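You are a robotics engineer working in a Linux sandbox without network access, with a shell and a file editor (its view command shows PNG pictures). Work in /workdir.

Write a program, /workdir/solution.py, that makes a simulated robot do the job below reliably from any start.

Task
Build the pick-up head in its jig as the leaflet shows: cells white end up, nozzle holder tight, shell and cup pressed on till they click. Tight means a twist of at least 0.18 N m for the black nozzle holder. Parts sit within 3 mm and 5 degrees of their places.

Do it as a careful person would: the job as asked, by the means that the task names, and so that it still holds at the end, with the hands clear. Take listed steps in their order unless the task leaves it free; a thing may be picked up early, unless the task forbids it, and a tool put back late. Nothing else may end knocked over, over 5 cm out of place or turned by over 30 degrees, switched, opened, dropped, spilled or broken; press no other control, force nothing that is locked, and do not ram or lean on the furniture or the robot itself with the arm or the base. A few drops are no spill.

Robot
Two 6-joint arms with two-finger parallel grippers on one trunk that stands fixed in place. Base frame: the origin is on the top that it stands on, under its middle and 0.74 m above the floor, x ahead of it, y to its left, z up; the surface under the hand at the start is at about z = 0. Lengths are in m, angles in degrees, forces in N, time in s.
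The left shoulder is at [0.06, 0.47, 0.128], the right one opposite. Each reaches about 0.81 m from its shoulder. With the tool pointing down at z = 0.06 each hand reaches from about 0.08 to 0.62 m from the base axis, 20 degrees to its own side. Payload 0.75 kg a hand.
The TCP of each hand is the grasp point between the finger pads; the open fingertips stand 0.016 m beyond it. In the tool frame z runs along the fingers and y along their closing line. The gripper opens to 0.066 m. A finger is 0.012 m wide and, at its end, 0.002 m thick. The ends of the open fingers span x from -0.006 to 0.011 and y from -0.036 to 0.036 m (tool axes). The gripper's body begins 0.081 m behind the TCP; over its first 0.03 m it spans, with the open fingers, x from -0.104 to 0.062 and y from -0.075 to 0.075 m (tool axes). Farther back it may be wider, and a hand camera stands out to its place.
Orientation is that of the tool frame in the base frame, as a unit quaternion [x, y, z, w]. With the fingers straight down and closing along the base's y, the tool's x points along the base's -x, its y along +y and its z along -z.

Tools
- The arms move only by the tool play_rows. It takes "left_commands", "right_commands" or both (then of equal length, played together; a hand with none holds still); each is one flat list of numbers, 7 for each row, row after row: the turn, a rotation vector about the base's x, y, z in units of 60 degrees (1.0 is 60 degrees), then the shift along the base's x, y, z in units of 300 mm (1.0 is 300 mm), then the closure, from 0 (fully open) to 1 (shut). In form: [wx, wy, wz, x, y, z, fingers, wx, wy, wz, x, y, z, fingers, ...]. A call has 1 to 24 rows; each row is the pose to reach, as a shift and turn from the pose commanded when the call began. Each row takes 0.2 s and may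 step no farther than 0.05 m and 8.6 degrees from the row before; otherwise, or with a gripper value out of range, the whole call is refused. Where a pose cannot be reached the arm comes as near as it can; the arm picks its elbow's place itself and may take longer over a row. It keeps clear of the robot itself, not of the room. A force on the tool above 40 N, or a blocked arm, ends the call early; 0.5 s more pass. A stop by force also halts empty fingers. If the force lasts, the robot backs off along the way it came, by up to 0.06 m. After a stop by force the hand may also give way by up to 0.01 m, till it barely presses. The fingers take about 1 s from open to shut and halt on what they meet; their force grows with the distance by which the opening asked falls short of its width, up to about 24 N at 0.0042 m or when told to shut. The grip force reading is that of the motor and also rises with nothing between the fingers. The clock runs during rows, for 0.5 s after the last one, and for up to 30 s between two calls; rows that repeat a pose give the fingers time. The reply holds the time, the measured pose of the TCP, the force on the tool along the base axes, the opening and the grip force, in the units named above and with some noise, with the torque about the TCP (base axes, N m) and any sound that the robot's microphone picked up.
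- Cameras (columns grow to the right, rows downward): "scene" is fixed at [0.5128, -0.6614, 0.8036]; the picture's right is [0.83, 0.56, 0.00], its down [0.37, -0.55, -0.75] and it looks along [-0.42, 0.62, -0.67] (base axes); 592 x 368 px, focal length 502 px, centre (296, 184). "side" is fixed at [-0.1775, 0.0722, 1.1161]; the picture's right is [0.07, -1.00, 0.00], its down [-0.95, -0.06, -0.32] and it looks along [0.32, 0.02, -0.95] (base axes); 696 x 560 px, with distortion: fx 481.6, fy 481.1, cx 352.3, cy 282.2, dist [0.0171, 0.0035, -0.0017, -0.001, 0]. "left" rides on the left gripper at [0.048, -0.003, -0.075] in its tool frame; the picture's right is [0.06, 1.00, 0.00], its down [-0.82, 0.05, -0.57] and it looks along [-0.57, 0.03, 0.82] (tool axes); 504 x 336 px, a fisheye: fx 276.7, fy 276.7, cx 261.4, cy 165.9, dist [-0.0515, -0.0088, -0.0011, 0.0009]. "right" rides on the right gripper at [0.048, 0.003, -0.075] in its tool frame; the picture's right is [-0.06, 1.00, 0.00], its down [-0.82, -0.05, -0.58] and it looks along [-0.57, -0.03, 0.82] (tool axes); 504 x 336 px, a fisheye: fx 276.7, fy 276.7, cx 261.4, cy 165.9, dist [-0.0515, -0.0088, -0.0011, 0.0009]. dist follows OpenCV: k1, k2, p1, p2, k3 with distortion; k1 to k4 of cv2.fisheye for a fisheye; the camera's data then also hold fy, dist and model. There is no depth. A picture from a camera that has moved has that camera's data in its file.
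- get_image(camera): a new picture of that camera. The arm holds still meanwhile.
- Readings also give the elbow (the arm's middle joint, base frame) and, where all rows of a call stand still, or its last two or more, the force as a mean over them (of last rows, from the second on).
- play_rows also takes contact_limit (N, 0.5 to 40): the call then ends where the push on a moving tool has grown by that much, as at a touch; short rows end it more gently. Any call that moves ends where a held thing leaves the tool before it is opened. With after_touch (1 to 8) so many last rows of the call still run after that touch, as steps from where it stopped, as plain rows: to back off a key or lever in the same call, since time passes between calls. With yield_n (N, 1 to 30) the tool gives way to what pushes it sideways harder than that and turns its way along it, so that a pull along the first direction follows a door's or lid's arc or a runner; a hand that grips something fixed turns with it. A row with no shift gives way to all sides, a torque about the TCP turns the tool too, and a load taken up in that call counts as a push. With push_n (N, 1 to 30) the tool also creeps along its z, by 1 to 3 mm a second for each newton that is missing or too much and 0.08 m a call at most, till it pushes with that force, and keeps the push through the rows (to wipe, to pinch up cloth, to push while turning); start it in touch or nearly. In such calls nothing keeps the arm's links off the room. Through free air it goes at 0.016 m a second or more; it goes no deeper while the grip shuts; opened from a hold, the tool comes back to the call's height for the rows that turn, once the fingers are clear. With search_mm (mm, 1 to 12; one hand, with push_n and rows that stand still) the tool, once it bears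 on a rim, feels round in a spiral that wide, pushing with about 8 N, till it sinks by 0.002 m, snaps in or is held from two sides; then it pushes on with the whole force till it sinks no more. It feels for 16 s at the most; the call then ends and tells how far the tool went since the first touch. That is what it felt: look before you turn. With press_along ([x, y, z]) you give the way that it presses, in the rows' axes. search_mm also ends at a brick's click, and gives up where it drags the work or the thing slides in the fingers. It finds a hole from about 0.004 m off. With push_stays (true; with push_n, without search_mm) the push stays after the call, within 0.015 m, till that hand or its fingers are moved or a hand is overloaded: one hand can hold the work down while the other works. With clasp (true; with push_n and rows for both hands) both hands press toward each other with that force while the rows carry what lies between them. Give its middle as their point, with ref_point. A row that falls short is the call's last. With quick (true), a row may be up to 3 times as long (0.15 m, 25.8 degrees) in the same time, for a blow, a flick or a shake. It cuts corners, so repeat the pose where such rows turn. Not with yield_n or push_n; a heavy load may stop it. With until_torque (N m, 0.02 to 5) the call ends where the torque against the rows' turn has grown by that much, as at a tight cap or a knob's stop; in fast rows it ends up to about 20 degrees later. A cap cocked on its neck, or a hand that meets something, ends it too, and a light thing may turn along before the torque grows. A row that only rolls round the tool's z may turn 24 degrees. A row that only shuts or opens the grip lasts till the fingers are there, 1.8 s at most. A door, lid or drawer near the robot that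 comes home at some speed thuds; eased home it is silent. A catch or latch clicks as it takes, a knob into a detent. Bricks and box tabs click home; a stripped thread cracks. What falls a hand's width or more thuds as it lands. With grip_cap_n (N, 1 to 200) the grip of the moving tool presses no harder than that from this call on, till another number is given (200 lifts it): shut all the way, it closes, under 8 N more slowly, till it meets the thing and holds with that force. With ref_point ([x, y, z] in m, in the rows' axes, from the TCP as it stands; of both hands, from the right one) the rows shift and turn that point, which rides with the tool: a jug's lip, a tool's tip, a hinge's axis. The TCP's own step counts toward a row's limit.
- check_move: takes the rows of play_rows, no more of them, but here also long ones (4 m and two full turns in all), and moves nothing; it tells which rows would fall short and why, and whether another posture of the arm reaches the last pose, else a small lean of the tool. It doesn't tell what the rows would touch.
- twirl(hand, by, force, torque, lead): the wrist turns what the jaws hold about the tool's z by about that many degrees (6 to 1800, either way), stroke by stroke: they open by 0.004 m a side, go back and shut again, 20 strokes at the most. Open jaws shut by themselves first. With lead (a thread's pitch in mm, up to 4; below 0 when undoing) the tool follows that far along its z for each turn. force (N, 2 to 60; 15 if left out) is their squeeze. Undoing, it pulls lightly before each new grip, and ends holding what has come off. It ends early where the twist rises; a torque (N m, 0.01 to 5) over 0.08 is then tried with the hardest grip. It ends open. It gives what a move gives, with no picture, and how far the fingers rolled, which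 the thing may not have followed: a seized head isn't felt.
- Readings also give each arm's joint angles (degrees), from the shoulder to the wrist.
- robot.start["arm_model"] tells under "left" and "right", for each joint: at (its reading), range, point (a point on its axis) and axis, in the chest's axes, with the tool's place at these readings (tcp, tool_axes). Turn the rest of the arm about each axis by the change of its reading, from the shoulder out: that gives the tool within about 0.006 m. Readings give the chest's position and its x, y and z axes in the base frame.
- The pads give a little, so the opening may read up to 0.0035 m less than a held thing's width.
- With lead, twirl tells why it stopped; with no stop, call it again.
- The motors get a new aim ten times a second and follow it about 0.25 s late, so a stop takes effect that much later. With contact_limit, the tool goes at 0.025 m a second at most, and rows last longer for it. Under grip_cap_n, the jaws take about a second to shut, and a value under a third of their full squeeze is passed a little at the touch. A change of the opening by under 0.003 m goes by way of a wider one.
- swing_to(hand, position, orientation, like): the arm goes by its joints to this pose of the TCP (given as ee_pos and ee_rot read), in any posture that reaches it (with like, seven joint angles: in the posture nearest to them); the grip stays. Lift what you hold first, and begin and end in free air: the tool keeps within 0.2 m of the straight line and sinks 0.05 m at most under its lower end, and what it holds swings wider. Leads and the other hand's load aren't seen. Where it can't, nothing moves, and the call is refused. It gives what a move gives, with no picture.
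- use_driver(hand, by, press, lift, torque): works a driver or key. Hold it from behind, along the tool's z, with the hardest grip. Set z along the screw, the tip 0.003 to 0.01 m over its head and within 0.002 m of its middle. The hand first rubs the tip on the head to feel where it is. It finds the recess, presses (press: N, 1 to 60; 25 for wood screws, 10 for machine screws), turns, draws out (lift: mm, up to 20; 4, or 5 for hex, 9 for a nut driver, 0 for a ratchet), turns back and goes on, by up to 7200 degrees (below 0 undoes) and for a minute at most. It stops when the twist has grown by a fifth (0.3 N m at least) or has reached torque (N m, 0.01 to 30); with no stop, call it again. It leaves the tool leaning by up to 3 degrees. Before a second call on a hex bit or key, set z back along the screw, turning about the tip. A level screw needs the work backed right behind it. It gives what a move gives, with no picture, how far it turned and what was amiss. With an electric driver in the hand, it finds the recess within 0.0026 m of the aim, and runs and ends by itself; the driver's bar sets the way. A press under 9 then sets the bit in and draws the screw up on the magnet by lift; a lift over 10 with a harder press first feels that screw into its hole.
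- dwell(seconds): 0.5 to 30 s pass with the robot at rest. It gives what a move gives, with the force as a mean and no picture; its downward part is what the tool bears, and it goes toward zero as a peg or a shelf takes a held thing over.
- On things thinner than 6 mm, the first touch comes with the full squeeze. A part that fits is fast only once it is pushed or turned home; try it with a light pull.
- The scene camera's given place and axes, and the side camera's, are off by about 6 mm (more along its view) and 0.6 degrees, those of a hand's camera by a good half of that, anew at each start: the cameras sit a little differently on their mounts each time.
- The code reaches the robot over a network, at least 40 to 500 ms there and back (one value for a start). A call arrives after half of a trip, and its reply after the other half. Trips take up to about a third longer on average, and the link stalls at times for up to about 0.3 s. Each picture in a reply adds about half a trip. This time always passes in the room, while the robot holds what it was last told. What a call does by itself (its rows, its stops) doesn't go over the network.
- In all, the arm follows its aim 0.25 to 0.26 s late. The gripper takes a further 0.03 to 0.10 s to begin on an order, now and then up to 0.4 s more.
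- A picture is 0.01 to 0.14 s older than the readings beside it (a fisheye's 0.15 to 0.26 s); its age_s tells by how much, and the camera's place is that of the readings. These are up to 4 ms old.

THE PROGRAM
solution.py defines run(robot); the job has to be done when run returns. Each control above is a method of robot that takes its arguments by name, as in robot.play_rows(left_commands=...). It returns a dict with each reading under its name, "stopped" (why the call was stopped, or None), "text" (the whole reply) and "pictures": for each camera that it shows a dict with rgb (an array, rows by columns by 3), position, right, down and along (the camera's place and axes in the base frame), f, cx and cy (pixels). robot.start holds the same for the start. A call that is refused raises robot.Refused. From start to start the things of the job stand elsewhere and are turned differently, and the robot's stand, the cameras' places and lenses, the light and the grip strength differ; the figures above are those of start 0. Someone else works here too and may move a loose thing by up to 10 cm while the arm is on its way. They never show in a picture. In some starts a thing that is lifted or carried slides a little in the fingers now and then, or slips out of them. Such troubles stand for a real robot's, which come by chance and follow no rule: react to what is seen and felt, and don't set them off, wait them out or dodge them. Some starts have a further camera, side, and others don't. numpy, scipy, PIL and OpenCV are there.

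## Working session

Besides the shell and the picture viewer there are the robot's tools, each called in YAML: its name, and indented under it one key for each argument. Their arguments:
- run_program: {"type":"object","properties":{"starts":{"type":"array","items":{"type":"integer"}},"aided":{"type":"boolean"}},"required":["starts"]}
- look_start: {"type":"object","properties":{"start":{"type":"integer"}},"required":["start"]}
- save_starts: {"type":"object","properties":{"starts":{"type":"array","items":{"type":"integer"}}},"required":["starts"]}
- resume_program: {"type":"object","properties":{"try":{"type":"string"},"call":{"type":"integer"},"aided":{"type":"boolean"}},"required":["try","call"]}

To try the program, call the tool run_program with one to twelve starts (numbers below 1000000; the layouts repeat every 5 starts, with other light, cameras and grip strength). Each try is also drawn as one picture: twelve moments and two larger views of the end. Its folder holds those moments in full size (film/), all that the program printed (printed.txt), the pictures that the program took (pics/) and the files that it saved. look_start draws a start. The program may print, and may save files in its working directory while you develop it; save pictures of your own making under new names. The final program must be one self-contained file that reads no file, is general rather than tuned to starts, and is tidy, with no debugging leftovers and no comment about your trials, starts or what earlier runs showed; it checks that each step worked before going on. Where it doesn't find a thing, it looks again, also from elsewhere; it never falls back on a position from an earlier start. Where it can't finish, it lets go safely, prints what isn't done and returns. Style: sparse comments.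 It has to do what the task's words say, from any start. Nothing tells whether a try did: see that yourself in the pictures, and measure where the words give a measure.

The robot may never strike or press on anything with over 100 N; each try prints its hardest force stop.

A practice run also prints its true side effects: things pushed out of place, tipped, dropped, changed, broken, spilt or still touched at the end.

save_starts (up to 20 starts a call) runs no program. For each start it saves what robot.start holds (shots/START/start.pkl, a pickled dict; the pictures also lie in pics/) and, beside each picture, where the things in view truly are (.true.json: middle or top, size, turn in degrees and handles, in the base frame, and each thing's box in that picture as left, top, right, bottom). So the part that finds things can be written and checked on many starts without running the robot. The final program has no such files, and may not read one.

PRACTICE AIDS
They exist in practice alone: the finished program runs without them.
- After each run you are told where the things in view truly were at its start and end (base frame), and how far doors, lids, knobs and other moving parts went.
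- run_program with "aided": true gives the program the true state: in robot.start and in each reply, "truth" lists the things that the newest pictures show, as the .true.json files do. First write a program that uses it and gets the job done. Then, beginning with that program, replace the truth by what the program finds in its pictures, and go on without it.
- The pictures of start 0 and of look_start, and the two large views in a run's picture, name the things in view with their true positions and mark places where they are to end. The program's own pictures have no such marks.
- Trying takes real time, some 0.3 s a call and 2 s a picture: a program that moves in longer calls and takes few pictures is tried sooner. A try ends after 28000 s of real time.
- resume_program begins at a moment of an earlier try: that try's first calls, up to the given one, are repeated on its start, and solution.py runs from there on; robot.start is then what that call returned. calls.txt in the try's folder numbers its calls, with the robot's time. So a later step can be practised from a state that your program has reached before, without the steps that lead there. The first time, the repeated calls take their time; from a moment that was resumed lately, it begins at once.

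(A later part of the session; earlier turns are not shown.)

```bash
cd /workdir && cat src/h_job.py
```

```text
# Width between the pads, opening to come with, TCP height on the part and its axis ahead of the TCP, how far off that it may be
# held, height of the hold when it lies, lift to clear, and the opening and the height at which the fingertips can push it down.
Grip = namedtuple("Grip", "width opening height ahead play waist lift straddle top")
GRIPS = {"cell": Grip(0.014, 0.03, 0.043, 0.0025, 0.004, 0.036, 0.032, 0.002, 0.0492),
         "pump": Grip(0.0155, 0.031, 0.046, 0.002, 0.003, 0.035, 0.032, 0.008, 0.046),
         "shell": Grip(0.046, 0.064, 0.046, 0.0025, 0.012, 0.04, 0.045, 0.032, 0.0561),
         "filter": Grip(0.014, 0.03, 0.029, 0.004, 0.002, 0.017, 0.025, 0.002, 0.024),
         "seal ring": Grip(0.0045, 0.066, 0.0025, 0.005, 0, 0.0025, 0.025, 0.027, 0.005),
         "nozzle holder": Grip(0.032, 0.054, 0.024, 0.0, 0.004, 0.015, 0.05, 0.022, 0.022),
         "cup": Grip(0.0147, 0.034, 0.019, 0.004, 0.002, 0.008, 0.025, 0.011, 0.018)}
# The body that takes a part, the part's place in it, how far it goes in from the mouth, and how far the hand goes with it.
Seat = namedtuple("Seat", "base place depth lead_in")
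RING_WALL = 0.0152
THREAD = 0.0055
TIGHT = 0.235
RELAY = dict.fromkeys(GRIPS, 7.0) | {"seal ring": 2.5}
PECKS = np.array([[0, 0], [0, 0], [0, 0], [0.8, 0], [-0.8, 0], [0, 0.8], [0, -0.8], [0, 0],
                  [1.1, 1.1], [-1.1, -1.1], [1.1, -1.1], [-1.1, 1.1], [2, 0], [-2, 0], [0, 2], [0, -2]]) * MM


def seat_in(base, x, y, z, depth, lead_in):
    return Seat(base, frame(np.array([x, y, z]) * MM), depth * MM, lead_in * MM)


def holds_on(part):
    """Poses of the hand in a part's own axes, each with its cost."""
    grip, ring = GRIPS[part.kind], part.kind == "seal ring"
    if part.pose[2, 2] < 0.7 and not ring:
        for lean in np.radians([-55, 50, -48, -65, -90, -130]):
            depth = min(TIP, (grip.width / 2 - 0.002 - 0.005 * abs(np.cos(lean))) / abs(np.sin(lean)))
            yield 0.0, frame(UP * grip.waist, rot([0, lean, 0]) @ DOWN) @ frame([-0.0047, 0, depth - TIP])
        return
    ways = [(lean, 0) for lean in (6, 12, 20, 28, 36)] + [(lean, grip.play) for lean in (28, 36, 44)]
    for lean, aside in [(0, 0)] + [(s * lean * DEG, s * aside) for lean, aside in ways for s in (1, -1)]:
        # The ring would squash, so the fingertips pinch it by its wall, which they hold well only when nearly upright.
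        point = np.array([grip.ahead, 0, 0]) + ring * np.array([0, RING_WALL, TIP + 0.003 * abs(np.tan(lean))])
        cost = (lean / ((4.5 if ring else 22) * DEG)) ** 2 + 0.3 * (lean != 0) + 0.5 * (aside != 0)
        yield cost, frame([aside, 0, grip.height], rot([0, lean, 0]) @ DOWN) @ frame(-point)


class Job(Bench):
    def __init__(self, robot):
        super().__init__(robot)
        plate, shell = self.plate, self.shell
        seats = [seat_in(plate, 9.6, 9.5, 6, 13.2, 8), seat_in(plate, 9.6, -9.5, 6, 13.2, 8), seat_in(plate, -9.4, 0, 6.2, 13, 7),
                 seat_in(plate, 0, 0, 12.2, 7, 6), seat_in(shell, 0, 0, 56, 14, 8), seat_in(shell, 0, 0, 56.1, 14, 3),
                 seat_in(shell, 0, 0, 61, 9, 5), seat_in(self.holder, 0, 0, 44.2, 6.8, 6)]
        self.seats, self.to_do = dict(zip(self.parts, seats)), list(self.parts)
        self.seats[plate] = seat_in(self.jig, 0, 0, 8, 0, 0)

    def home(self, part):
        return self.seats[part].base.pose @ self.seats[part].place

    def entry(self, part):
        """A part's pose in its seat when the hand lets it go."""
        return raised(self.home(part), self.seats[part].depth - self.seats[part].lead_in)

    def awkwardness(self, arm, pose, lift, opening, part, haste=0.05):
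        """The cost of having the hand at a pose and lift above it; infinite where the arm cannot."""
        low = arm.joints_for(pose)
        high = None if low is None else arm.joints_for(raised(pose, lift), low)
        if high is None or any(elbow_out(arm, q) > 0 or leave(arm, q, opening) < arm.caution for q in (low, high)):
            return np.inf
        near = [b for b in self.others(part) if part is not self.ring or b not in (self.rest, self.shell, self.filter)]
        strain = (low[5] / (130 * DEG)) ** 4 + (low[3] / (60 * DEG)) ** 2 + max(0, (52 * DEG - high[2]) / (9 * DEG)) ** 2
        strain += max(0, (35 * DEG - low[4]) / (4 * DEG)) ** 2
        crowding = max(self.room.crowding(arm, low, opening, near), self.room.crowding(arm, high, opening))
        return 3 * crowding + 0.3 * strain + 4 * pose[2, 1] ** 2 + haste * abs(low[5] - arm.q[5])

    def best_turn(self, arm, part, held, goal):
        """The cost and the best turn about the vertical for a part, held so, at a goal."""
        grip = GRIPS[part.kind]
        return min((self.awkwardness(arm, goal @ standing(0, 0, turn) @ inv(held), grip.lift, grip.width + 0.008, part)
                    + 5 * (part is self.shell and turn != 0), turn) for turn in part.turns())

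    def plan_grasp(self, arm, part):
        """The cost of taking a part to its seat, or to the other arm, and the hand's pose for it in the part's own axes."""
        grip, best = GRIPS[part.kind], (np.inf, None)
        for cost, hold in holds_on(part):
            onward = None
            for turn in part.turns() if cost < best[0] else []:
                T = standing(0, 0, turn) @ hold
                total = cost + self.awkwardness(arm, part.pose @ T, grip.lift, grip.opening, part)
                total += sum(3 * (np.linalg.norm(gap(part.pose @ T, miss) / spread(20, 20, 25, 25)) < 1) for miss in part.bad_holds)
                if part is self.ring:
                    # A ring that leans on something is free at its low side.
                    total += 4 * (part.pose[2, :2] @ unit(T[:2, 3]) + np.hypot(*part.pose[2, :2]))
                if total < best[0]:
                    if onward is None or part.kind not in ROUND:
                        onward = min(self.best_turn(arm, part, inv(T), self.entry(part))[0], RELAY[part.kind])
                    best = min(best, (total + onward, T), key=lambda c: c[0])
        return best

    def take_hold(self, arm, part):
        """Enters a part as held: the pads have centred it and set it parallel to themselves."""
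        held = inv(arm.pose) @ part.pose
        pivot = apply(held, UP * np.clip(apply(inv(held), [0.004, 0, 0.008])[2], 0, part.height))
        if part.kind in ROUND:
            axis = held[:3, 2]
            turn = np.cross(axis, unit(axis * [1, 0, 1]))
        else:
            face = held[:3, abs(held[1, :2]).argmax()]
            turn = np.cross(face * np.sign(face[1]), [0, 1, 0])
        aside = RING_WALL * (part is self.ring) - pivot[1]
        self.map.put(part, frame([0, aside, 0]) @ swung(held, pivot, turn), np.zeros(6), holder=arm)
        self.map.loosen(part, 0.6 if part is self.ring else 1.0, 0.25)
        arm.load, part.taken, part.fallen = part, True, False
        for group in self.groups:
            for body in [b for b, _ in group if not b.taken] if part in dict(group) else []:
                self.map.loosen(body, 1.5, 0.1)

    def holds(self, arm, part):
        return abs(arm.opening - GRIPS[part.kind].width) < min(0.0027, 0.6 * GRIPS[part.kind].width)

    def check_load(self, arm):
        """Looks at what the hand holds, which may have slid or gone."""
        part = arm.load
        if not self.holds(arm, part):
            raise Trouble(f"the {part.kind} is not between the fingers")
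        self.map.loosen(part, 0.15, 0.03)
        self.look(arm)

    def fetch(self, part):
        """Takes a part up with the arm that suits it best, and gives that arm."""
        grip = GRIPS[part.kind]
        for _ in range(6):
            if part.place is None:
                self.seek(part)
            if part is self.shell:
                self.square_up(part)
            cost, hold, arm = min((self.plan_grasp(arm, part) + (arm,) for arm in self.arms), key=lambda p: p[0])
            if cost == np.inf:
                raise Trouble(f"the {part.kind} is out of reach")
            say('pick', part.kind, arm.name, round(cost, 2), 'lean', np.arccos(-hold[2, 2]) / DEG, 'yaw', heading(part.pose @ hold) / DEG + 180)
            self.engage(arm)
            arm.closure = 1 - grip.opening / FULL_OPENING
            planned = part.pose
            self.travel(arm, raised(part.pose @ hold, grip.lift + 0.01), stay_up=True)
            view = self.look(arm)
            if (view.match.get(part) or 0) < 0.45:
                self.map.forget(part)
                self.spot(view, part)
                continue
            if np.linalg.norm(gap(part.pose, planned)[:3]) > 0.012:
                continue
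            self.travel(arm, raised(part.pose @ hold, grip.lift))
            if not self.sees(arm, part) or self.awkwardness(arm, part.pose @ hold, grip.lift, grip.opening, part) > 1.5 * cost + 2:
                continue
            if part is self.ring:
                self.widen_gap(arm, hold)
            arm.sink(raised(part.pose @ hold, 0.01), 1.5 * MM)
            if not self.sees(arm, part):
                continue
            arm.sink(raised(part.pose @ hold, 0.004), 0.8 * MM)
            arm.sink(part.pose @ hold, 0.8 * MM)
            if self.close_on(arm, part, part.pose @ hold):
                self.take_hold(arm, part)
                say(' held', arm.opening, arm.reply[arm.name + '_grip_force'], part.place[:3, 3] / MM, part.place[:2, 2] / DEG)
                arm.glide(raised(arm.pose, grip.lift), 0.004)
                self.check_load(arm)
                return arm
            say(' MISSED', gap(arm.pose, part.pose @ hold) / U6, arm.opening, arm.force)
            part.bad_holds.append(arm.pose)
            self.map.forget(part)
            self.let_go(arm)
            self.back_off(arm, grip.lift + 0.025)
        raise Trouble(f"the {part.kind} could not be picked up")

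    def close_on(self, arm, part, goal):
        """Shuts the fingers on a part. False if something has stopped them too high, or if they miss it."""
        lying = part.pose[2, 2] < 0.7
        if lying and arm.force[2] < 5:
            arm.shove(np.r_[0, 0, -0.003, 0, 0, 0])
            arm.relax()
        if gap(arm.pose, goal)[2] > (0.0007 if part is self.ring else 0.002 if lying else 0.004):
            return False
        arm.grip(0)
        return self.holds(arm, part)

    def widen_gap(self, arm, hold):
        """Pushes the ring against the pin of its rest, so that a finger fits in at the other side."""
        ring = self.ring
        if ring.pose[2, 3] > 0.009 and ring.pose[2, 2] > 0.99:
            arm.sink(ring.pose @ hold @ frame([0, 0.0045, 0.003]), 2 * MM)
            arm.grip(0.043)
            ring.place = frame(-0.007 * arm.pose[:3, 1]) @ ring.place
            self.map.loosen(ring, 2, 0.1)
            arm.glide(raised(arm.pose, 0.035), 0.008)
            self.look(arm)
        arm.closure = 1 - 0.0102 / FULL_OPENING
        arm.glide(raised(ring.pose @ hold, 0.022), 0.008)
        self.look(arm)

    def square_up(self, part):
        """Counts a square part's turn from the side that is nearest to its seat's."""
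        turn = heading(inv(self.home(part)) @ part.pose)
        part.place = part.pose = part.pose @ standing(0, 0, wrap(turn, np.pi / 2) - turn)

    def carry(self, arm, part, goal):
        """Brings a held part to a little above a goal, looking at both on the way down."""
        height = self.headroom(arm, goal() @ inv(part.place))
        self.travel(arm, raised(goal() @ inv(part.place), 0.01), stay_up=True)
        self.check_load(arm)
        for level in np.linspace(height, 0.022, int(height / 0.04) + 2)[1:]:
            arm.glide(raised(goal() @ inv(part.place), level), 0.008)
            self.check_load(arm)

    def lower(self, arm, part, goal, depth):
        """Lowers a held part on a goal and that far beyond, or till it meets something. Gives how far beyond it got."""
        arm.sink(raised(goal() @ inv(part.place), 0.012), 1.5 * MM)
        self.check_load(arm)
        arm.sink(raised(goal() @ inv(part.place), 0.004), 0.9 * MM)
        free = arm.force[2]
        for _ in range(30):
            miss = gap(arm.pose @ part.place, goal())[:3]
            say('  step', miss / MM, arm.force, tail(arm.reply))
            if miss[2] < -depth or arm.force[2] > free + 3:
                break
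            arm.shove(np.r_[-0.5 * miss[:2] * (miss[2] > -0.002), -0.0013, 0, 0, 0])
        return -miss[2]

    def set_down(self, arm):
        """Puts what a hand holds on a free spot of the table: upright, or else lying so that a hand can lean sideways to it."""
        part, plans = arm.load, []
        spots = [np.array([x, y, 0]) for x in (0.15, 0.12, 0.09, 0.03, -0.02) for y in np.arange(-0.27, 0.28, 0.03)]
        spots.sort(key=lambda spot: np.linalg.norm(spot - [0.14, 0, 0]))
        for spot in spots:
            room = min(b.distance(spot + UP * 0.005) for b in self.others(part)) - part.radius
            if len(plans) < 24 and room > 0.022 and np.linalg.norm(spot) > 0.08:
                ways = [(0, heading(self.home(part)), np.eye(4))]
                ways += [(7, yaw, stance) for yaw in (0, np.pi) for stance in part.stances()[1:2]]
                for toll, yaw, stance in ways:
                    goal = standing(*spot[:2], yaw) @ stance
                    cost, turn = self.best_turn(arm, part, part.place, goal)
                    plans.append((cost + toll + 0.05 / room + 0.07 * len(plans), goal @ standing(0, 0, turn)))
        cost, goal = min(plans, key=lambda p: p[0], default=(np.inf, None))
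        if cost == np.inf:
            raise Trouble(f"there is no room to set the {part.kind} down")
        say('set down', part.kind, cost, goal[:3, 3] / MM, goal[2, 2])
        self.carry(arm, part, lambda: goal)
        self.lower(arm, part, lambda: goal, 0.005)
        level = np.array([1, 1, 0, 0, 0, 1])
        pose = nudged(goal, gap(arm.pose @ part.place, goal) * level)
        self.let_go(arm)
        self.map.put(part, pose, spread(2, 0.1, 0.1, 2), self.map.hand_rows(arm, arm.q, pose[:3, 3]) * level[:, None])
        self.back_off(arm, GRIPS[part.kind].lift)

    def insert(self, arm, part, turn):
        """Feels a held part into the mouth of its seat; where it meets the rim, lifts it and tries again."""
        seat = self.seats[part]

        def mouth(aside=(0, 0)):
            return frame([*aside, seat.depth]) @ self.home(part) @ standing(0, 0, turn)

        self.carry(arm, part, mouth)
        arm.heard = []
        for aside in PECKS:
            depth = self.lower(arm, part, lambda: mouth(aside), seat.lead_in)
            if part is self.shell and abs(depth) < 0.004 and not arm.clicked:
                arm.feel(0.003, 12)
                depth = -gap(arm.pose @ part.place, mouth())[2]
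            if depth > min(0.5 * seat.lead_in, 0.004) or arm.clicked or part in (self.ring, self.holder, self.cup):
                return
            self.map.loosen(part, 0.7, 0.1)
            arm.glide(raised(mouth() @ inv(part.place), max(0.018, 0.012 - depth)), 0.008)
< truncated lines 268-290 >
...OUND else wrap(turn, np.pi / 2)
        self.map.put_on(part, seat.base, seat.place @ standing(0, 0, turn), sigma)
        part.seated, part.fallen, part.missed = True, False, 0

    def deliver(self, part):
        """Takes a part to its seat and lets it go there, or sets it down for a better hold."""
        arm = self.fetch(part)
        cost, turn = self.best_turn(arm, part, part.place, self.entry(part))
        say('insert', part.kind, round(cost, 2))
        if cost > RELAY[part.kind] * (1 + part.relays):
            part.relays += 1
            return self.set_down(arm)
        self.insert(arm, part, turn)
        if part in (self.shell, self.cup):
            self.press(arm, (arm.pose @ part.place)[:3, 3], 15)
        part.clicked, pose = arm.clicked, arm.pose @ part.place
        self.let_go(arm)
        self.enter_seated(part, pose, spread(0.4, 3, 0.7, 0.5))
        self.back_off(arm, GRIPS[part.kind].lift)

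    def vantage(self, part, tried):
        """Brings a hand to where its camera looks at a part's place aslant, between the open fingers, from a new side."""
        spots = apply(self.home(part), np.outer(np.linspace(0.4, 1, 5), UP * part.height))
        front = [b for b in self.others(part) if b is not self.seats[part].base]
        poses = [pointing_down(spots[-1] + UP * 0.045, yaw) @ frame([0.05, 0, 0]) for yaw in ALL_ROUND[::3]]
        plans = [(self.awkwardness(arm, pose, 0.01, FULL_OPENING, None, 0.5) + 3 * hidden((pose @ arm.mount)[:3, 3], spots, front).mean()
                  + sum(4 * max(0, 1 - abs(wrap(heading(pose) - yaw))) for yaw in tried) + 4 * self.parked(arm), arm, pose)
                 for arm in self.arms for pose in poses]
        _, arm, pose = min(plans, key=lambda p: p[0])
        tried.append(heading(pose))
        self.engage(arm)
        arm.closure = 0.0
        self.travel(arm, pose)
        return arm

    def inspect(self, part):
        """Looks how a part sits. Gives the nudge from its place, or None if it is not at its seat."""
        seat, tried = self.seats[part], []
        home = seat.place @ standing(0, 0, heading(inv(self.home(part)) @ part.pose))
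        guesses = [(raised(home, h), spread(0.3, 1.0, 0.5, 0.5)) for h in np.arange(0, seat.depth + 0.002, 0.003)]
        askew = [(nudged(home, np.r_[0, 0, seat.depth, rot(UP * a)[:, 0] * 15 * DEG]), spread(2.5, 3, 6, 2)) for a in ALL_ROUND[::9]]
        if part is self.plate:
            guesses = askew = [(home @ standing(0, 0, turn), spread(0.4, 0.1, 0.03, 0.7)) for turn in part.turns()]
        if part is self.cup:
            guesses = [(home, spread(0.3, 0.3, 4, 0.5)), (raised(home, seat.depth), spread(0.5, 0.7, 5, 0.5))][:2 - part.clicked]
        if part is self.ring:
            guesses += [(nudged(home, np.r_[0, 0, 0.0095, rot(UP * a)[:, 0] * tilt * DEG]), spread(1, 0.7, 4, 0.5))
                        for a in ALL_ROUND[::9] for tilt in (17, 31)]
            guesses += [(raised(home, seat.depth), spread(2.5, 0.5, 3, 0.5))]
        while len(tried) < 3:
            self.map.put_on(part, seat.base, home, spread(0.4, 3, 0.7, 0.5))
            arm = self.vantage(part, tried)
            self.map.forget(part)
            view = self.look(arm)
            found = self.map.choose(view, part, seat.base, guesses) or len(tried) == 3 and self.map.choose(view, part, seat.base, askew)
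            cv2.imwrite(f'i{len(LOG):03d}.jpg', overlay(view, self.map.known))
            say(' result', found and gap(part.pose, seat.base.pose @ home) / U6, truth(part.kind.split()[-1]))
            if found:
                return gap(part.pose, seat.base.pose @ home)
        part.seated = part.clicked = False
        return None

    def push_down(self, part, force):
        """Presses a part into its seat with both fingertips, one of them on its high side."""
        straddle, top = GRIPS[part.kind][-2:]
        placed = inv(self.home(part)) @ part.pose
        rim = apply(placed, [rot(UP * a)[:, 0] * (straddle / 2 + 0.002) + UP * top for a in ALL_ROUND])
        crest = rim[(rim[:, 2] - np.hypot(*rim[:, :2].T)).argmax()]
        high, side = max(crest[2] - top, 0), heading(self.home(part)) + np.arctan2(crest[1], crest[0])
        # Where the ring hangs on the neck's top, the backs of the fingers first ease it over the edge.
        overhang = np.hypot(*apply(placed, UP * top / 2)[:2]) + RING_WALL * (1 - placed[2, 2])
        if part is self.ring and high > 0.01 and overhang > 0.0019:
            straddle, top, high = 0.0165, self.seats[part].depth, max(high + top - self.seats[part].depth, 0)
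        plans = []
        for arm in self.arms:
            for turn in np.radians([90, -90, 70, -70, 110, -110, 45, -45, 135, -135]):
                pose = pointing_down(apply(self.home(part), UP * top), side + turn) @ frame([-0.004, 0, -TIP])
                cost = self.awkwardness(arm, pose, 0.04, straddle, part)
                plans.append((cost + 2 * np.cos(turn) ** 2 + 2 * self.parked(arm), arm, inv(self.home(part)) @ pose))
        cost, arm, hold = min(plans, key=lambda p: p[0])
        say('push', part.kind, cost, arm.name, side / DEG, 'overhang', overhang, high)
        self.engage(arm)
        arm.closure, arm.heard = 1 - straddle / FULL_OPENING, []
        self.travel(arm, raised(self.home(part) @ hold, high + 0.025))
        self.look(arm)
        arm.sink(raised(self.home(part) @ hold, high + 0.005), 0.7 * MM)
        free = arm.force[2]
        for _ in range(20):
            miss = gap(arm.pose, self.home(part) @ hold)[:3]
            say('  step', miss / MM, arm.force, tail(arm.reply))
            if miss[2] < 0.0015 * (part is self.ring) or arm.force[2] > free + 5 or arm.clicked:
                break
            arm.shove(np.r_[-0.5 * miss[:2], -0.0015, 0, 0, 0])
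        if part is not self.ring:
            self.press(arm, apply(self.home(part), UP * top), force)
        arm.relax()
        arm.grip(straddle + 0.0035)
        part.clicked = part.clicked or arm.clicked
        self.back_off(arm, 0.02 + part.height - top + high + 0.02 * (part is self.ring))

    def settle(self, part):
        """Sees to it that a part that was let go sits in its place. False if it is not there."""
        # The cup can click on askew, so it always gets one more push after its click.
        level = part is not self.cup
        for force in (15, 18, 24, 30, 30, None):
            off = self.inspect(part)
            if off is None:
                return False
            if np.hypot(*off[3:5]) > 11 * DEG and part is not self.ring and not part.clicked:
                part.seated, part.fallen = False, True
                return False
            fast = part.clicked or part not in (self.shell, self.cup) or force is None
            if off[2] < 0.0025 + THREAD * (part is self.holder) and np.hypot(*off[3:5]) < 4 * DEG and fast and (level or force is None):
                return True
            if force:
                self.push_down(part, force)
                level = level or fast
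        raise Trouble(f"the {part.kind} does not go home")

    def plan_strokes(self):
        """The arm, the hand's first pose in the holder's axes and the length of the strokes that turn it."""
        holder, plans = self.holder, []
        holds = [pointing_down(UP * 0.0225, -yaw) for yaw in ALL_ROUND[::3]]
        for arm in self.arms:
            costs = np.tile([self.awkwardness(arm, holder.pose @ hold, 0.035, 0.046, holder, 0) for hold in holds], 2)
            for span in (4, 8, 12):
                plans += [(costs[k:k + span + 2].max() - 0.04 * span + 0.1 * self.parked(arm), arm, hold, span * 15 * DEG)
                          for k, hold in enumerate(holds)]
        cost, arm, hold, stroke = min(plans, key=lambda p: p[0])
        say('strokes', cost, arm.name, stroke / DEG)
        if cost == np.inf:
            raise Trouble("the nozzle holder is out of reach")
        return arm, hold, stroke

    def centre_on(self, arm, part, hold):
        """Brings the open fingers down round a part."""
        for height, tolerance in ((0.012, 1.5 * MM), (0, 0.7 * MM)):
            if not self.sees(arm, part):
                raise Trouble(f"the {part.kind} is not where it was")
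            arm.sink(raised(part.pose @ hold, height), tolerance)
        arm.relax()

    def screw_down(self):
        """Runs the holder down its thread in slow strokes and tightens it. False if that has pulled the shell loose."""
        holder = self.holder
        arm, hold, stroke = self.plan_strokes()
        self.engage(arm)
        arm.closure, arm.heard = 1 - 0.046 / FULL_OPENING, []
        self.travel(arm, raised(holder.pose @ hold, 0.035))
        arm.roll(3 * DEG)
        idle = arm.twist(10)
        self.centre_on(arm, holder, hold)
        first, snug = arm.q[5], 0
        for _ in range(int(5 * 2 * np.pi / stroke) + 6):
            twist = self.tighten(arm, idle) if snug or self.stroke(arm, first - stroke, idle) else 0
            arm.grip(0.046)
            # Where the pads slip again and again, a smaller margin has to do.
            if twist > max(TIGHT - 0.012 * snug, 0.198):
                self.back_off(arm, 0.045)
                return arm.heard[-1:] != ["pop"]
            snug = (snug + 1) * (twist > 0.15)
            arm.roll(arm.q[5] - first)
            self.map.loosen(holder, 0.1, 0.5)
            self.look(arm)
            miss = gap(arm.pose, holder.pose @ hold)
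            if np.hypot(*miss[:2]) > 1.3 * MM or abs(miss[2]) > 3 * MM:
                arm.glide(raised(holder.pose @ hold, 0.03), 0.008)
                self.centre_on(arm, holder, hold)
        raise Trouble("the nozzle holder does not come tight")

    def stroke(self, arm, end, idle):
        """Turns the holder with a light grip till the wrist is at this angle. True if it has met the ring."""
        arm.grip(0, 12)
        if abs(arm.opening - GRIPS[self.holder.kind].width) > 0.002:
            return False
        for turn in np.diff(np.linspace(end, arm.q[5], int((arm.q[5] - end) / (50 * DEG)) + 2)):
            free = arm.roll(turn, 2.7 * DEG, until_torque=0.09)
            say(' roll', arm.q[5] / DEG, gap(arm.pose, self.holder.pose)[:3] / MM, arm.force, arm.reply[arm.name + '_wrist_torque'][2], arm.opening, tail(arm.reply))
            if not free or arm.twist(3) - idle > 0.085:
                return True
        return False

    def tighten(self, arm, idle):
        """Turns on in small steps, pressing so that the shell stays on, till it is tight or the pads slip. Gives the twist reached."""
        arm.grip(0)
        arm.lean_on(arm.pose[:3, 3], 9)
        twists, reached = [0], 0
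        for step in range(20):
            arm.roll(1.3 * DEG)
            twists.append(arm.twist(4) - idle)
            if twists[-1] > TIGHT:
                twists.append(arm.twist(4) - idle)
            reached = max(reached, np.mean(twists[-2:]))
            say('  tighten', arm.q[5] / DEG, '%.3f' % twists[-1], '%.3f' % reached, gap(arm.pose, self.holder.pose)[:3] / MM, arm.force, arm.heard)
            if reached > TIGHT or step > 3 and twists[-1] < max(reached - 0.06, 0.05):
                break
        if arm.heard[-1:] == ["pop"]:
            self.press(arm, arm.pose[:3, 3], 20)
        arm.relax()
        return reached

    def fasten(self):
        """Screws the holder on and sees that it is down on the ring."""
        checkpoint(self, 'screw')
        if not self.screw_down():
            self.push_down(self.holder, 30)
        off = self.inspect(self.holder)
        if off is None or off[2] > 0.003:
            raise Trouble("the nozzle holder is not down on the ring")

    def recover(self):
        """Gets the hands empty and clear after something went wrong."""
        for arm in self.arms:
            arm.dwell()
            part = arm.load
            if part and not self.holds(arm, part):
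                arm.load, pose = None, arm.pose @ part.place
                self.map.forget(part)
                if np.hypot(*gap(pose, self.home(part))[:2]) < 0.015:
                    self.enter_seated(part, pose, spread(0.4, 3, 0.7, 0.5))
            if arm.load:
                self.set_down(arm)
            elif not self.parked(arm):
                self.let_go(arm)
                self.back_off(arm, max(self.headroom(arm, arm.pose), 0.005))

    def mount(self, part):
        """Brings a part to its place and makes sure of it, whatever goes wrong on the way."""
        shaken = False
        for _ in range(10):
            try:
                if shaken:
                    self.recover()
                    shaken = False
                if not part.seated:
                    self.deliver(part)
                if part.seated and self.settle(part):
                    if part is self.holder:
                        self.fasten()
                    return self.enter_seated(part, part.pose, spread(0.15, 0.2, 0.1, 0.3))
            except Trouble as trouble:
                print(f"Fitting the {part.kind}: {trouble}.")
                say('TROUBLE', trouble, 'call', len(LOG))
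                shaken = True
        raise Trouble(f"the {part.kind} could not be fitted")

    def build(self):
        if self.plate.place is None or self.inspect(self.plate) is None:
            self.seek(self.plate)
            if self.inspect(self.plate) is None:
                raise Trouble("the end plate is not in the jig")
        self.plate.seated = True
        for arm in self.arms:
            # The bench ends at a wall to the left of the leaflet.
            if arm.side == self.room.side:
                arm.elbow_room = JIG_TO_WALL - abs(arm.shoulder[1] - self.jig.pose[1, 3]) - 0.035
        covers = {self.shell: self.parts[:3], self.holder: [self.filter, self.ring]}
        while self.to_do:
            checkpoint(self, str(8 - len(self.to_do)))
            for earlier in covers.get(self.to_do[0], []):
                if earlier.missed > 1:
                    self.mount(earlier)
            self.mount(self.to_do[0])
            self.to_do.pop(0)

    def withdraw(self):
        """Leaves the hands empty and clear, whatever state the job is in."""
        with suppress(Trouble):
            if self.to_do:
                self.recover()
        for arm in self.arms:
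            with suppress(Trouble):
                if arm.load:
                    for _ in range(100):
                        if arm.force[2] < 6:
                            arm.shove(np.r_[0, 0, -0.003, 0, 0, 0])
                    self.let_go(arm)
                    self.back_off(arm, 0.05)
                if not self.parked(arm):
                    self.park(arm)


def run(robot):
    job = Job(robot)
    try:
        job.survey()
        job.build()
        print("The pick-up head is built.")
    except Trouble as trouble:
        print(f"Gave up: {trouble}. Not fitted: {', '.join(part.kind for part in job.to_do)}.")
    finally:
        job.withdraw()
```

```bash
cd /workdir && sed -n 262,295p src/h_job.py; cat src/g_job.py
```

```text
                arm.feel(0.003, 12)
                depth = -gap(arm.pose @ part.place, mouth())[2]
            if depth > min(0.5 * seat.lead_in, 0.004) or arm.clicked or part in (self.ring, self.holder, self.cup):
                return
            self.map.loosen(part, 0.7, 0.1)
            arm.glide(raised(mouth() @ inv(part.place), max(0.018, 0.012 - depth)), 0.008)
        raise Trouble(f"the {part.kind} does not go in")

    def press(self, arm, point, force):
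        """Presses down, harder step by step, till something clicks or the force is reached."""
        for _ in range(int(force / 2)):
            if arm.clicked or arm.force[2] > force:
                break
            arm.lean_on(point, 3)
            say('  press', gap(arm.pose, frame(point))[:3] / MM, arm.force, tail(arm.reply))

    def let_go(self, arm):
        arm.relax()
        arm.grip(arm.opening + min(0.008, arm.opening))
        arm.load = None

    def back_off(self, arm, lift):
        arm.glide(raised(arm.pose, lift), 0.006)
        arm.grip(FULL_OPENING)

    def enter_seated(self, part, pose, sigma):
        """Enters a part as being in its seat, turned as in this pose."""
        seat, turn = self.seats[part], heading(inv(self.home(part)) @ pose)
        turn -= 0 if part.kind in ROUND else wrap(turn, np.pi / 2)
        self.map.put_on(part, seat.base, seat.place @ standing(0, 0, turn), sigma)
        part.seated, part.fallen, part.missed = True, False, 0

    def deliver(self, part):
        """Takes a part to its seat and lets it go there, or sets it down for a better hold."""


STATIONS = [(0.22, 0.24, 180), (0.1, 0.27, -90), (0.12, 0.22, -90), (0.13, 0.15, -90), (0.14, 0.06, -90)]


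class Bench:
    """Knows where the things are, and gets the hands from place to place among them."""

    def __init__(self, robot):
        self.room = Room()
        self.arms = [Arm(robot, "left"), Arm(robot, "right")]
        self.jig, self.plate, self.rack, self.rest = map(Body, ("jig", "end plate", "rack", "rest"))
        self.jig.seated = self.plate.seated = True
        self.parts = [Body(kind) for kind in ("cell", "cell", "pump", "shell", "filter", "seal ring", "nozzle holder", "cup")]
        cell, other_cell, pump, self.shell, self.filter, self.ring, self.holder, self.cup = self.parts
        self.map = Map(self.arms, [self.jig, self.plate, self.rack, self.rest] + self.parts)
        racked = [(b, frame([0.045 * i - 0.0675, 0, 0.004])) for i, b in enumerate((self.filter, pump, cell, other_cell))]
        self.groups = [[(self.jig, np.eye(4)), (self.plate, frame(UP * 0.008))], [(self.rack, np.eye(4))] + racked,
                       [(self.ring, frame(UP * 0.012)), (self.rest, np.eye(4))]]
        self.groups += [[(b, np.eye(4))] for b in (self.shell, self.holder, self.cup)]

    def look(self, arm):
        """Updates the map by a new picture, and seeks in it what someone has moved."""
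        view = self.map.observe(arm.picture())
        for group in self.groups[1:]:
            body = group[0][0]
            if not body.taken and view.match.get(body) is not None and view.match[body] < 0.3:
                self.enter(view, [(b, offset) for b, offset in group if not b.taken])
        return view

    def sees(self, arm, body):
        return (self.look(arm).match.get(body) or 0) >= 0.45

    def others(self, part):
        return [b for b in self.map.known if b is not part and b.holder is None]

    def headroom(self, arm, pose):
        """How far a pose has to be raised to pass over everything that stands on the bench."""
        X, r = hand_balls(pose, arm.opening)
        if arm.load:
            ends = apply(pose @ arm.load.place, [0 * UP, arm.load.height * UP])
            X, r = np.vstack([X, ends]), np.r_[r, 0.005, 0.005]
        tops = [b.middle[2] + b.height / 2 + 0.02 - 1.5 * (np.linalg.norm((X - b.middle)[:, :2], axis=1) - r - 0.05).clip(0)
                for b in self.others(None)]
        return max(0, (np.max(tops + [0.085 + 0 * r], 0) + r - X[:, 2]).max())

    def overhead(self, arm, q):
        pose = arm.true_pose(q)
        lifts = np.linspace(self.headroom(arm, pose), 0, 6)
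        return next((p for p in (eased(arm, raised(pose, h), q) for h in lifts) if p is not None), q)

    def route(self, arm, end):
        """Joint readings for the way across the bench, round the mast where it is in the way."""
        near, far = (eased(arm, pointing_down([0.17, y * arm.side, 0.14], -arm.side * 70 * DEG)) for y in (0.15, -0.06))
        routes = []
        for stops in ([], [near], [far], [near, far], [far, near]):
            keys = [arm.q] + [np.r_[q[:5], arm.q[5]] for q in stops[:1]] + [np.r_[q[:5], end[5]] for q in stops] + [end]
            path = [self.overhead(arm, q) for q in [arm.q] + [q for a, b in zip(keys, keys[1:]) for q in arm.line(a, b, 0.03)]]
            crowding = [self.room.crowding(arm, q, arm.opening) for q in path]
            worst = max(max(crowding) - max(crowding[0], crowding[-1]), 0.3)
            routes.append((worst + 0.01 * len(path), worst, path))
            if worst == 0.3:
                break
        _, worst, path = min(routes, key=lambda r: r[0])
        say('  route', len(routes), [round(r[1], 2) for r in routes], len(path))
        if worst > 4:
            raise Trouble(f"the {arm.name} arm finds no way")
        return path

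    def travel(self, arm, goal, stay_up=False):
        """Up, across and down to a pose."""
        self.map.refresh()
        end = eased(arm, goal)
        if end is None:
            raise Trouble(f"the {arm.name} arm cannot reach {goal[:3, 3].round(3)}")
        across = self.route(arm, end)
        down = [] if stay_up else arm.line(across[-1], end, 0.012)
        arm.follow(arm.line(arm.q, across[0], 0.015) + across[1:] + down, 0.25)
        self.map.refresh()

    def station(self, arm, x, y, facing, z=0.24):
        self.travel(arm, pointing_down([x, y * arm.side, z], facing * arm.side * DEG))

    def park(self, arm):
        self.station(arm, 0.28, 0.38, -30, 0.28)

    def parked(self, arm):
        return np.linalg.norm(arm.pose[:3, 3] - [0.28, 0.38 * arm.side, 0.28]) < 0.06

    def engage(self, arm):
        """Gets the other arm out of this one's way."""
        for other in self.arms:
            if other is not arm and not self.parked(other):
                self.park(other)

    def enter(self, view, group, stances=(np.eye(4),)):
        """Puts a group into the map if the view shows it."""
        body, offset = group[0]
        twins = [b.middle[:2] for b in self.others(body) if b.kind == body.kind]

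        def allowed(spots):
            return np.all([self.room.behind(spots) < 0.01] + [np.linalg.norm(spots[..., :2] - t, axis=-1) > 0.025 for t in twins], 0)

        score, pose = self.map.discover(view, group, stances, allowed)
        if score < 0.45:
            return False
        before = [part.place for part, _ in group]
        body.fallen = body.taken or pose[2, 2] < 0.5
        rows = self.map.hand_rows(view.arm, view.q, pose[:3, 3]) * np.array([1, 1, 0, 0, 0, 1])[:, None]
        self.map.put(body, pose @ offset, spread(6, 3, 8, 5) if body.fallen else spread(6, 0.1, 0.1, 4), rows)
        for part, place in group[1:]:
            self.map.put_on(part, body, inv(offset) @ place, spread(0.4, 0.1, 0.03 if part is self.plate else 0.4, 0.7))
        for part, _ in group:
            view.match[part] = part is self.rest or self.map.track(view, part)
        say('  enter', body.kind, score, view.match[body], body.middle / MM, body.pose[:3, 2])
        if (view.match[body] or 0) >= 0.45:
            return True
        for (part, _), place in zip(group, before):
            self.map.put(part, place, spread(2, 0.1, 0.1, 2))
        return False

    def enter_missing(self, view):
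        for group in self.groups:
            if group[0][0].place is None:
                self.enter(view, group)

    def survey(self):
        for arm in self.arms:
            away = arm.pose[:3, 3] - arm.shoulder
            x, y, _ = arm.shoulder + away * min(1, 0.4 / np.hypot(*away[:2]))
            arm.glide(frame([min(x, 0.32), y, max(arm.pose[2, 3], 0.28)], arm.pose[:3, :3]))
            self.park(arm)
        seen = []
        for arm in self.arms:
            views = []
            for station in STATIONS:
                self.station(arm, *station)
                views.append(arm.picture())
            self.park(arm)
            arm.find_cast(views)
            arm.calibrate(views)
            for view in views:
                self.enter_missing(self.map.observe(view))
            seen += views
        for view in seen:
            self.map.refresh(view)
        self.room.find_leaflet(seen, self.map.known)
        for body in self.map.known:
            if self.room.behind(body.pose[:3, 3]) > 0.01:
                self.map.forget(body)
        for view in seen:
            self.enter_missing(view)

    def spot(self, view, part):
        """Seeks a part all over a view, where it was laid out and on the bare table."""
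        for group in self.groups:
            left = [(b, offset) for b, offset in group if b is part or not b.taken]
            if part in dict(left) and len(left) > 1 and self.enter(view, left) and (view.match[part] or 0) >= 0.45:
                return True
        self.map.forget(part)
        return part is not self.plate and self.enter(view, [(part, np.eye(4))], part.stances())

    def seek(self, part):
        """Looks for a part from where the hands are, and then from all over the bench."""
        for arm in sorted(self.arms, key=self.parked):
            if not self.parked(arm) and self.spot(self.look(arm), part):
                return
            self.engage(arm)
            for station in STATIONS[::-1] + [(SHOULDER_X + 0.12 * self.room.side, 0.2, -90)]:
                self.station(arm, *station)
                if self.spot(self.look(arm), part):
                    return
        raise Trouble(f"the {part.kind} is nowhere to be seen")
```

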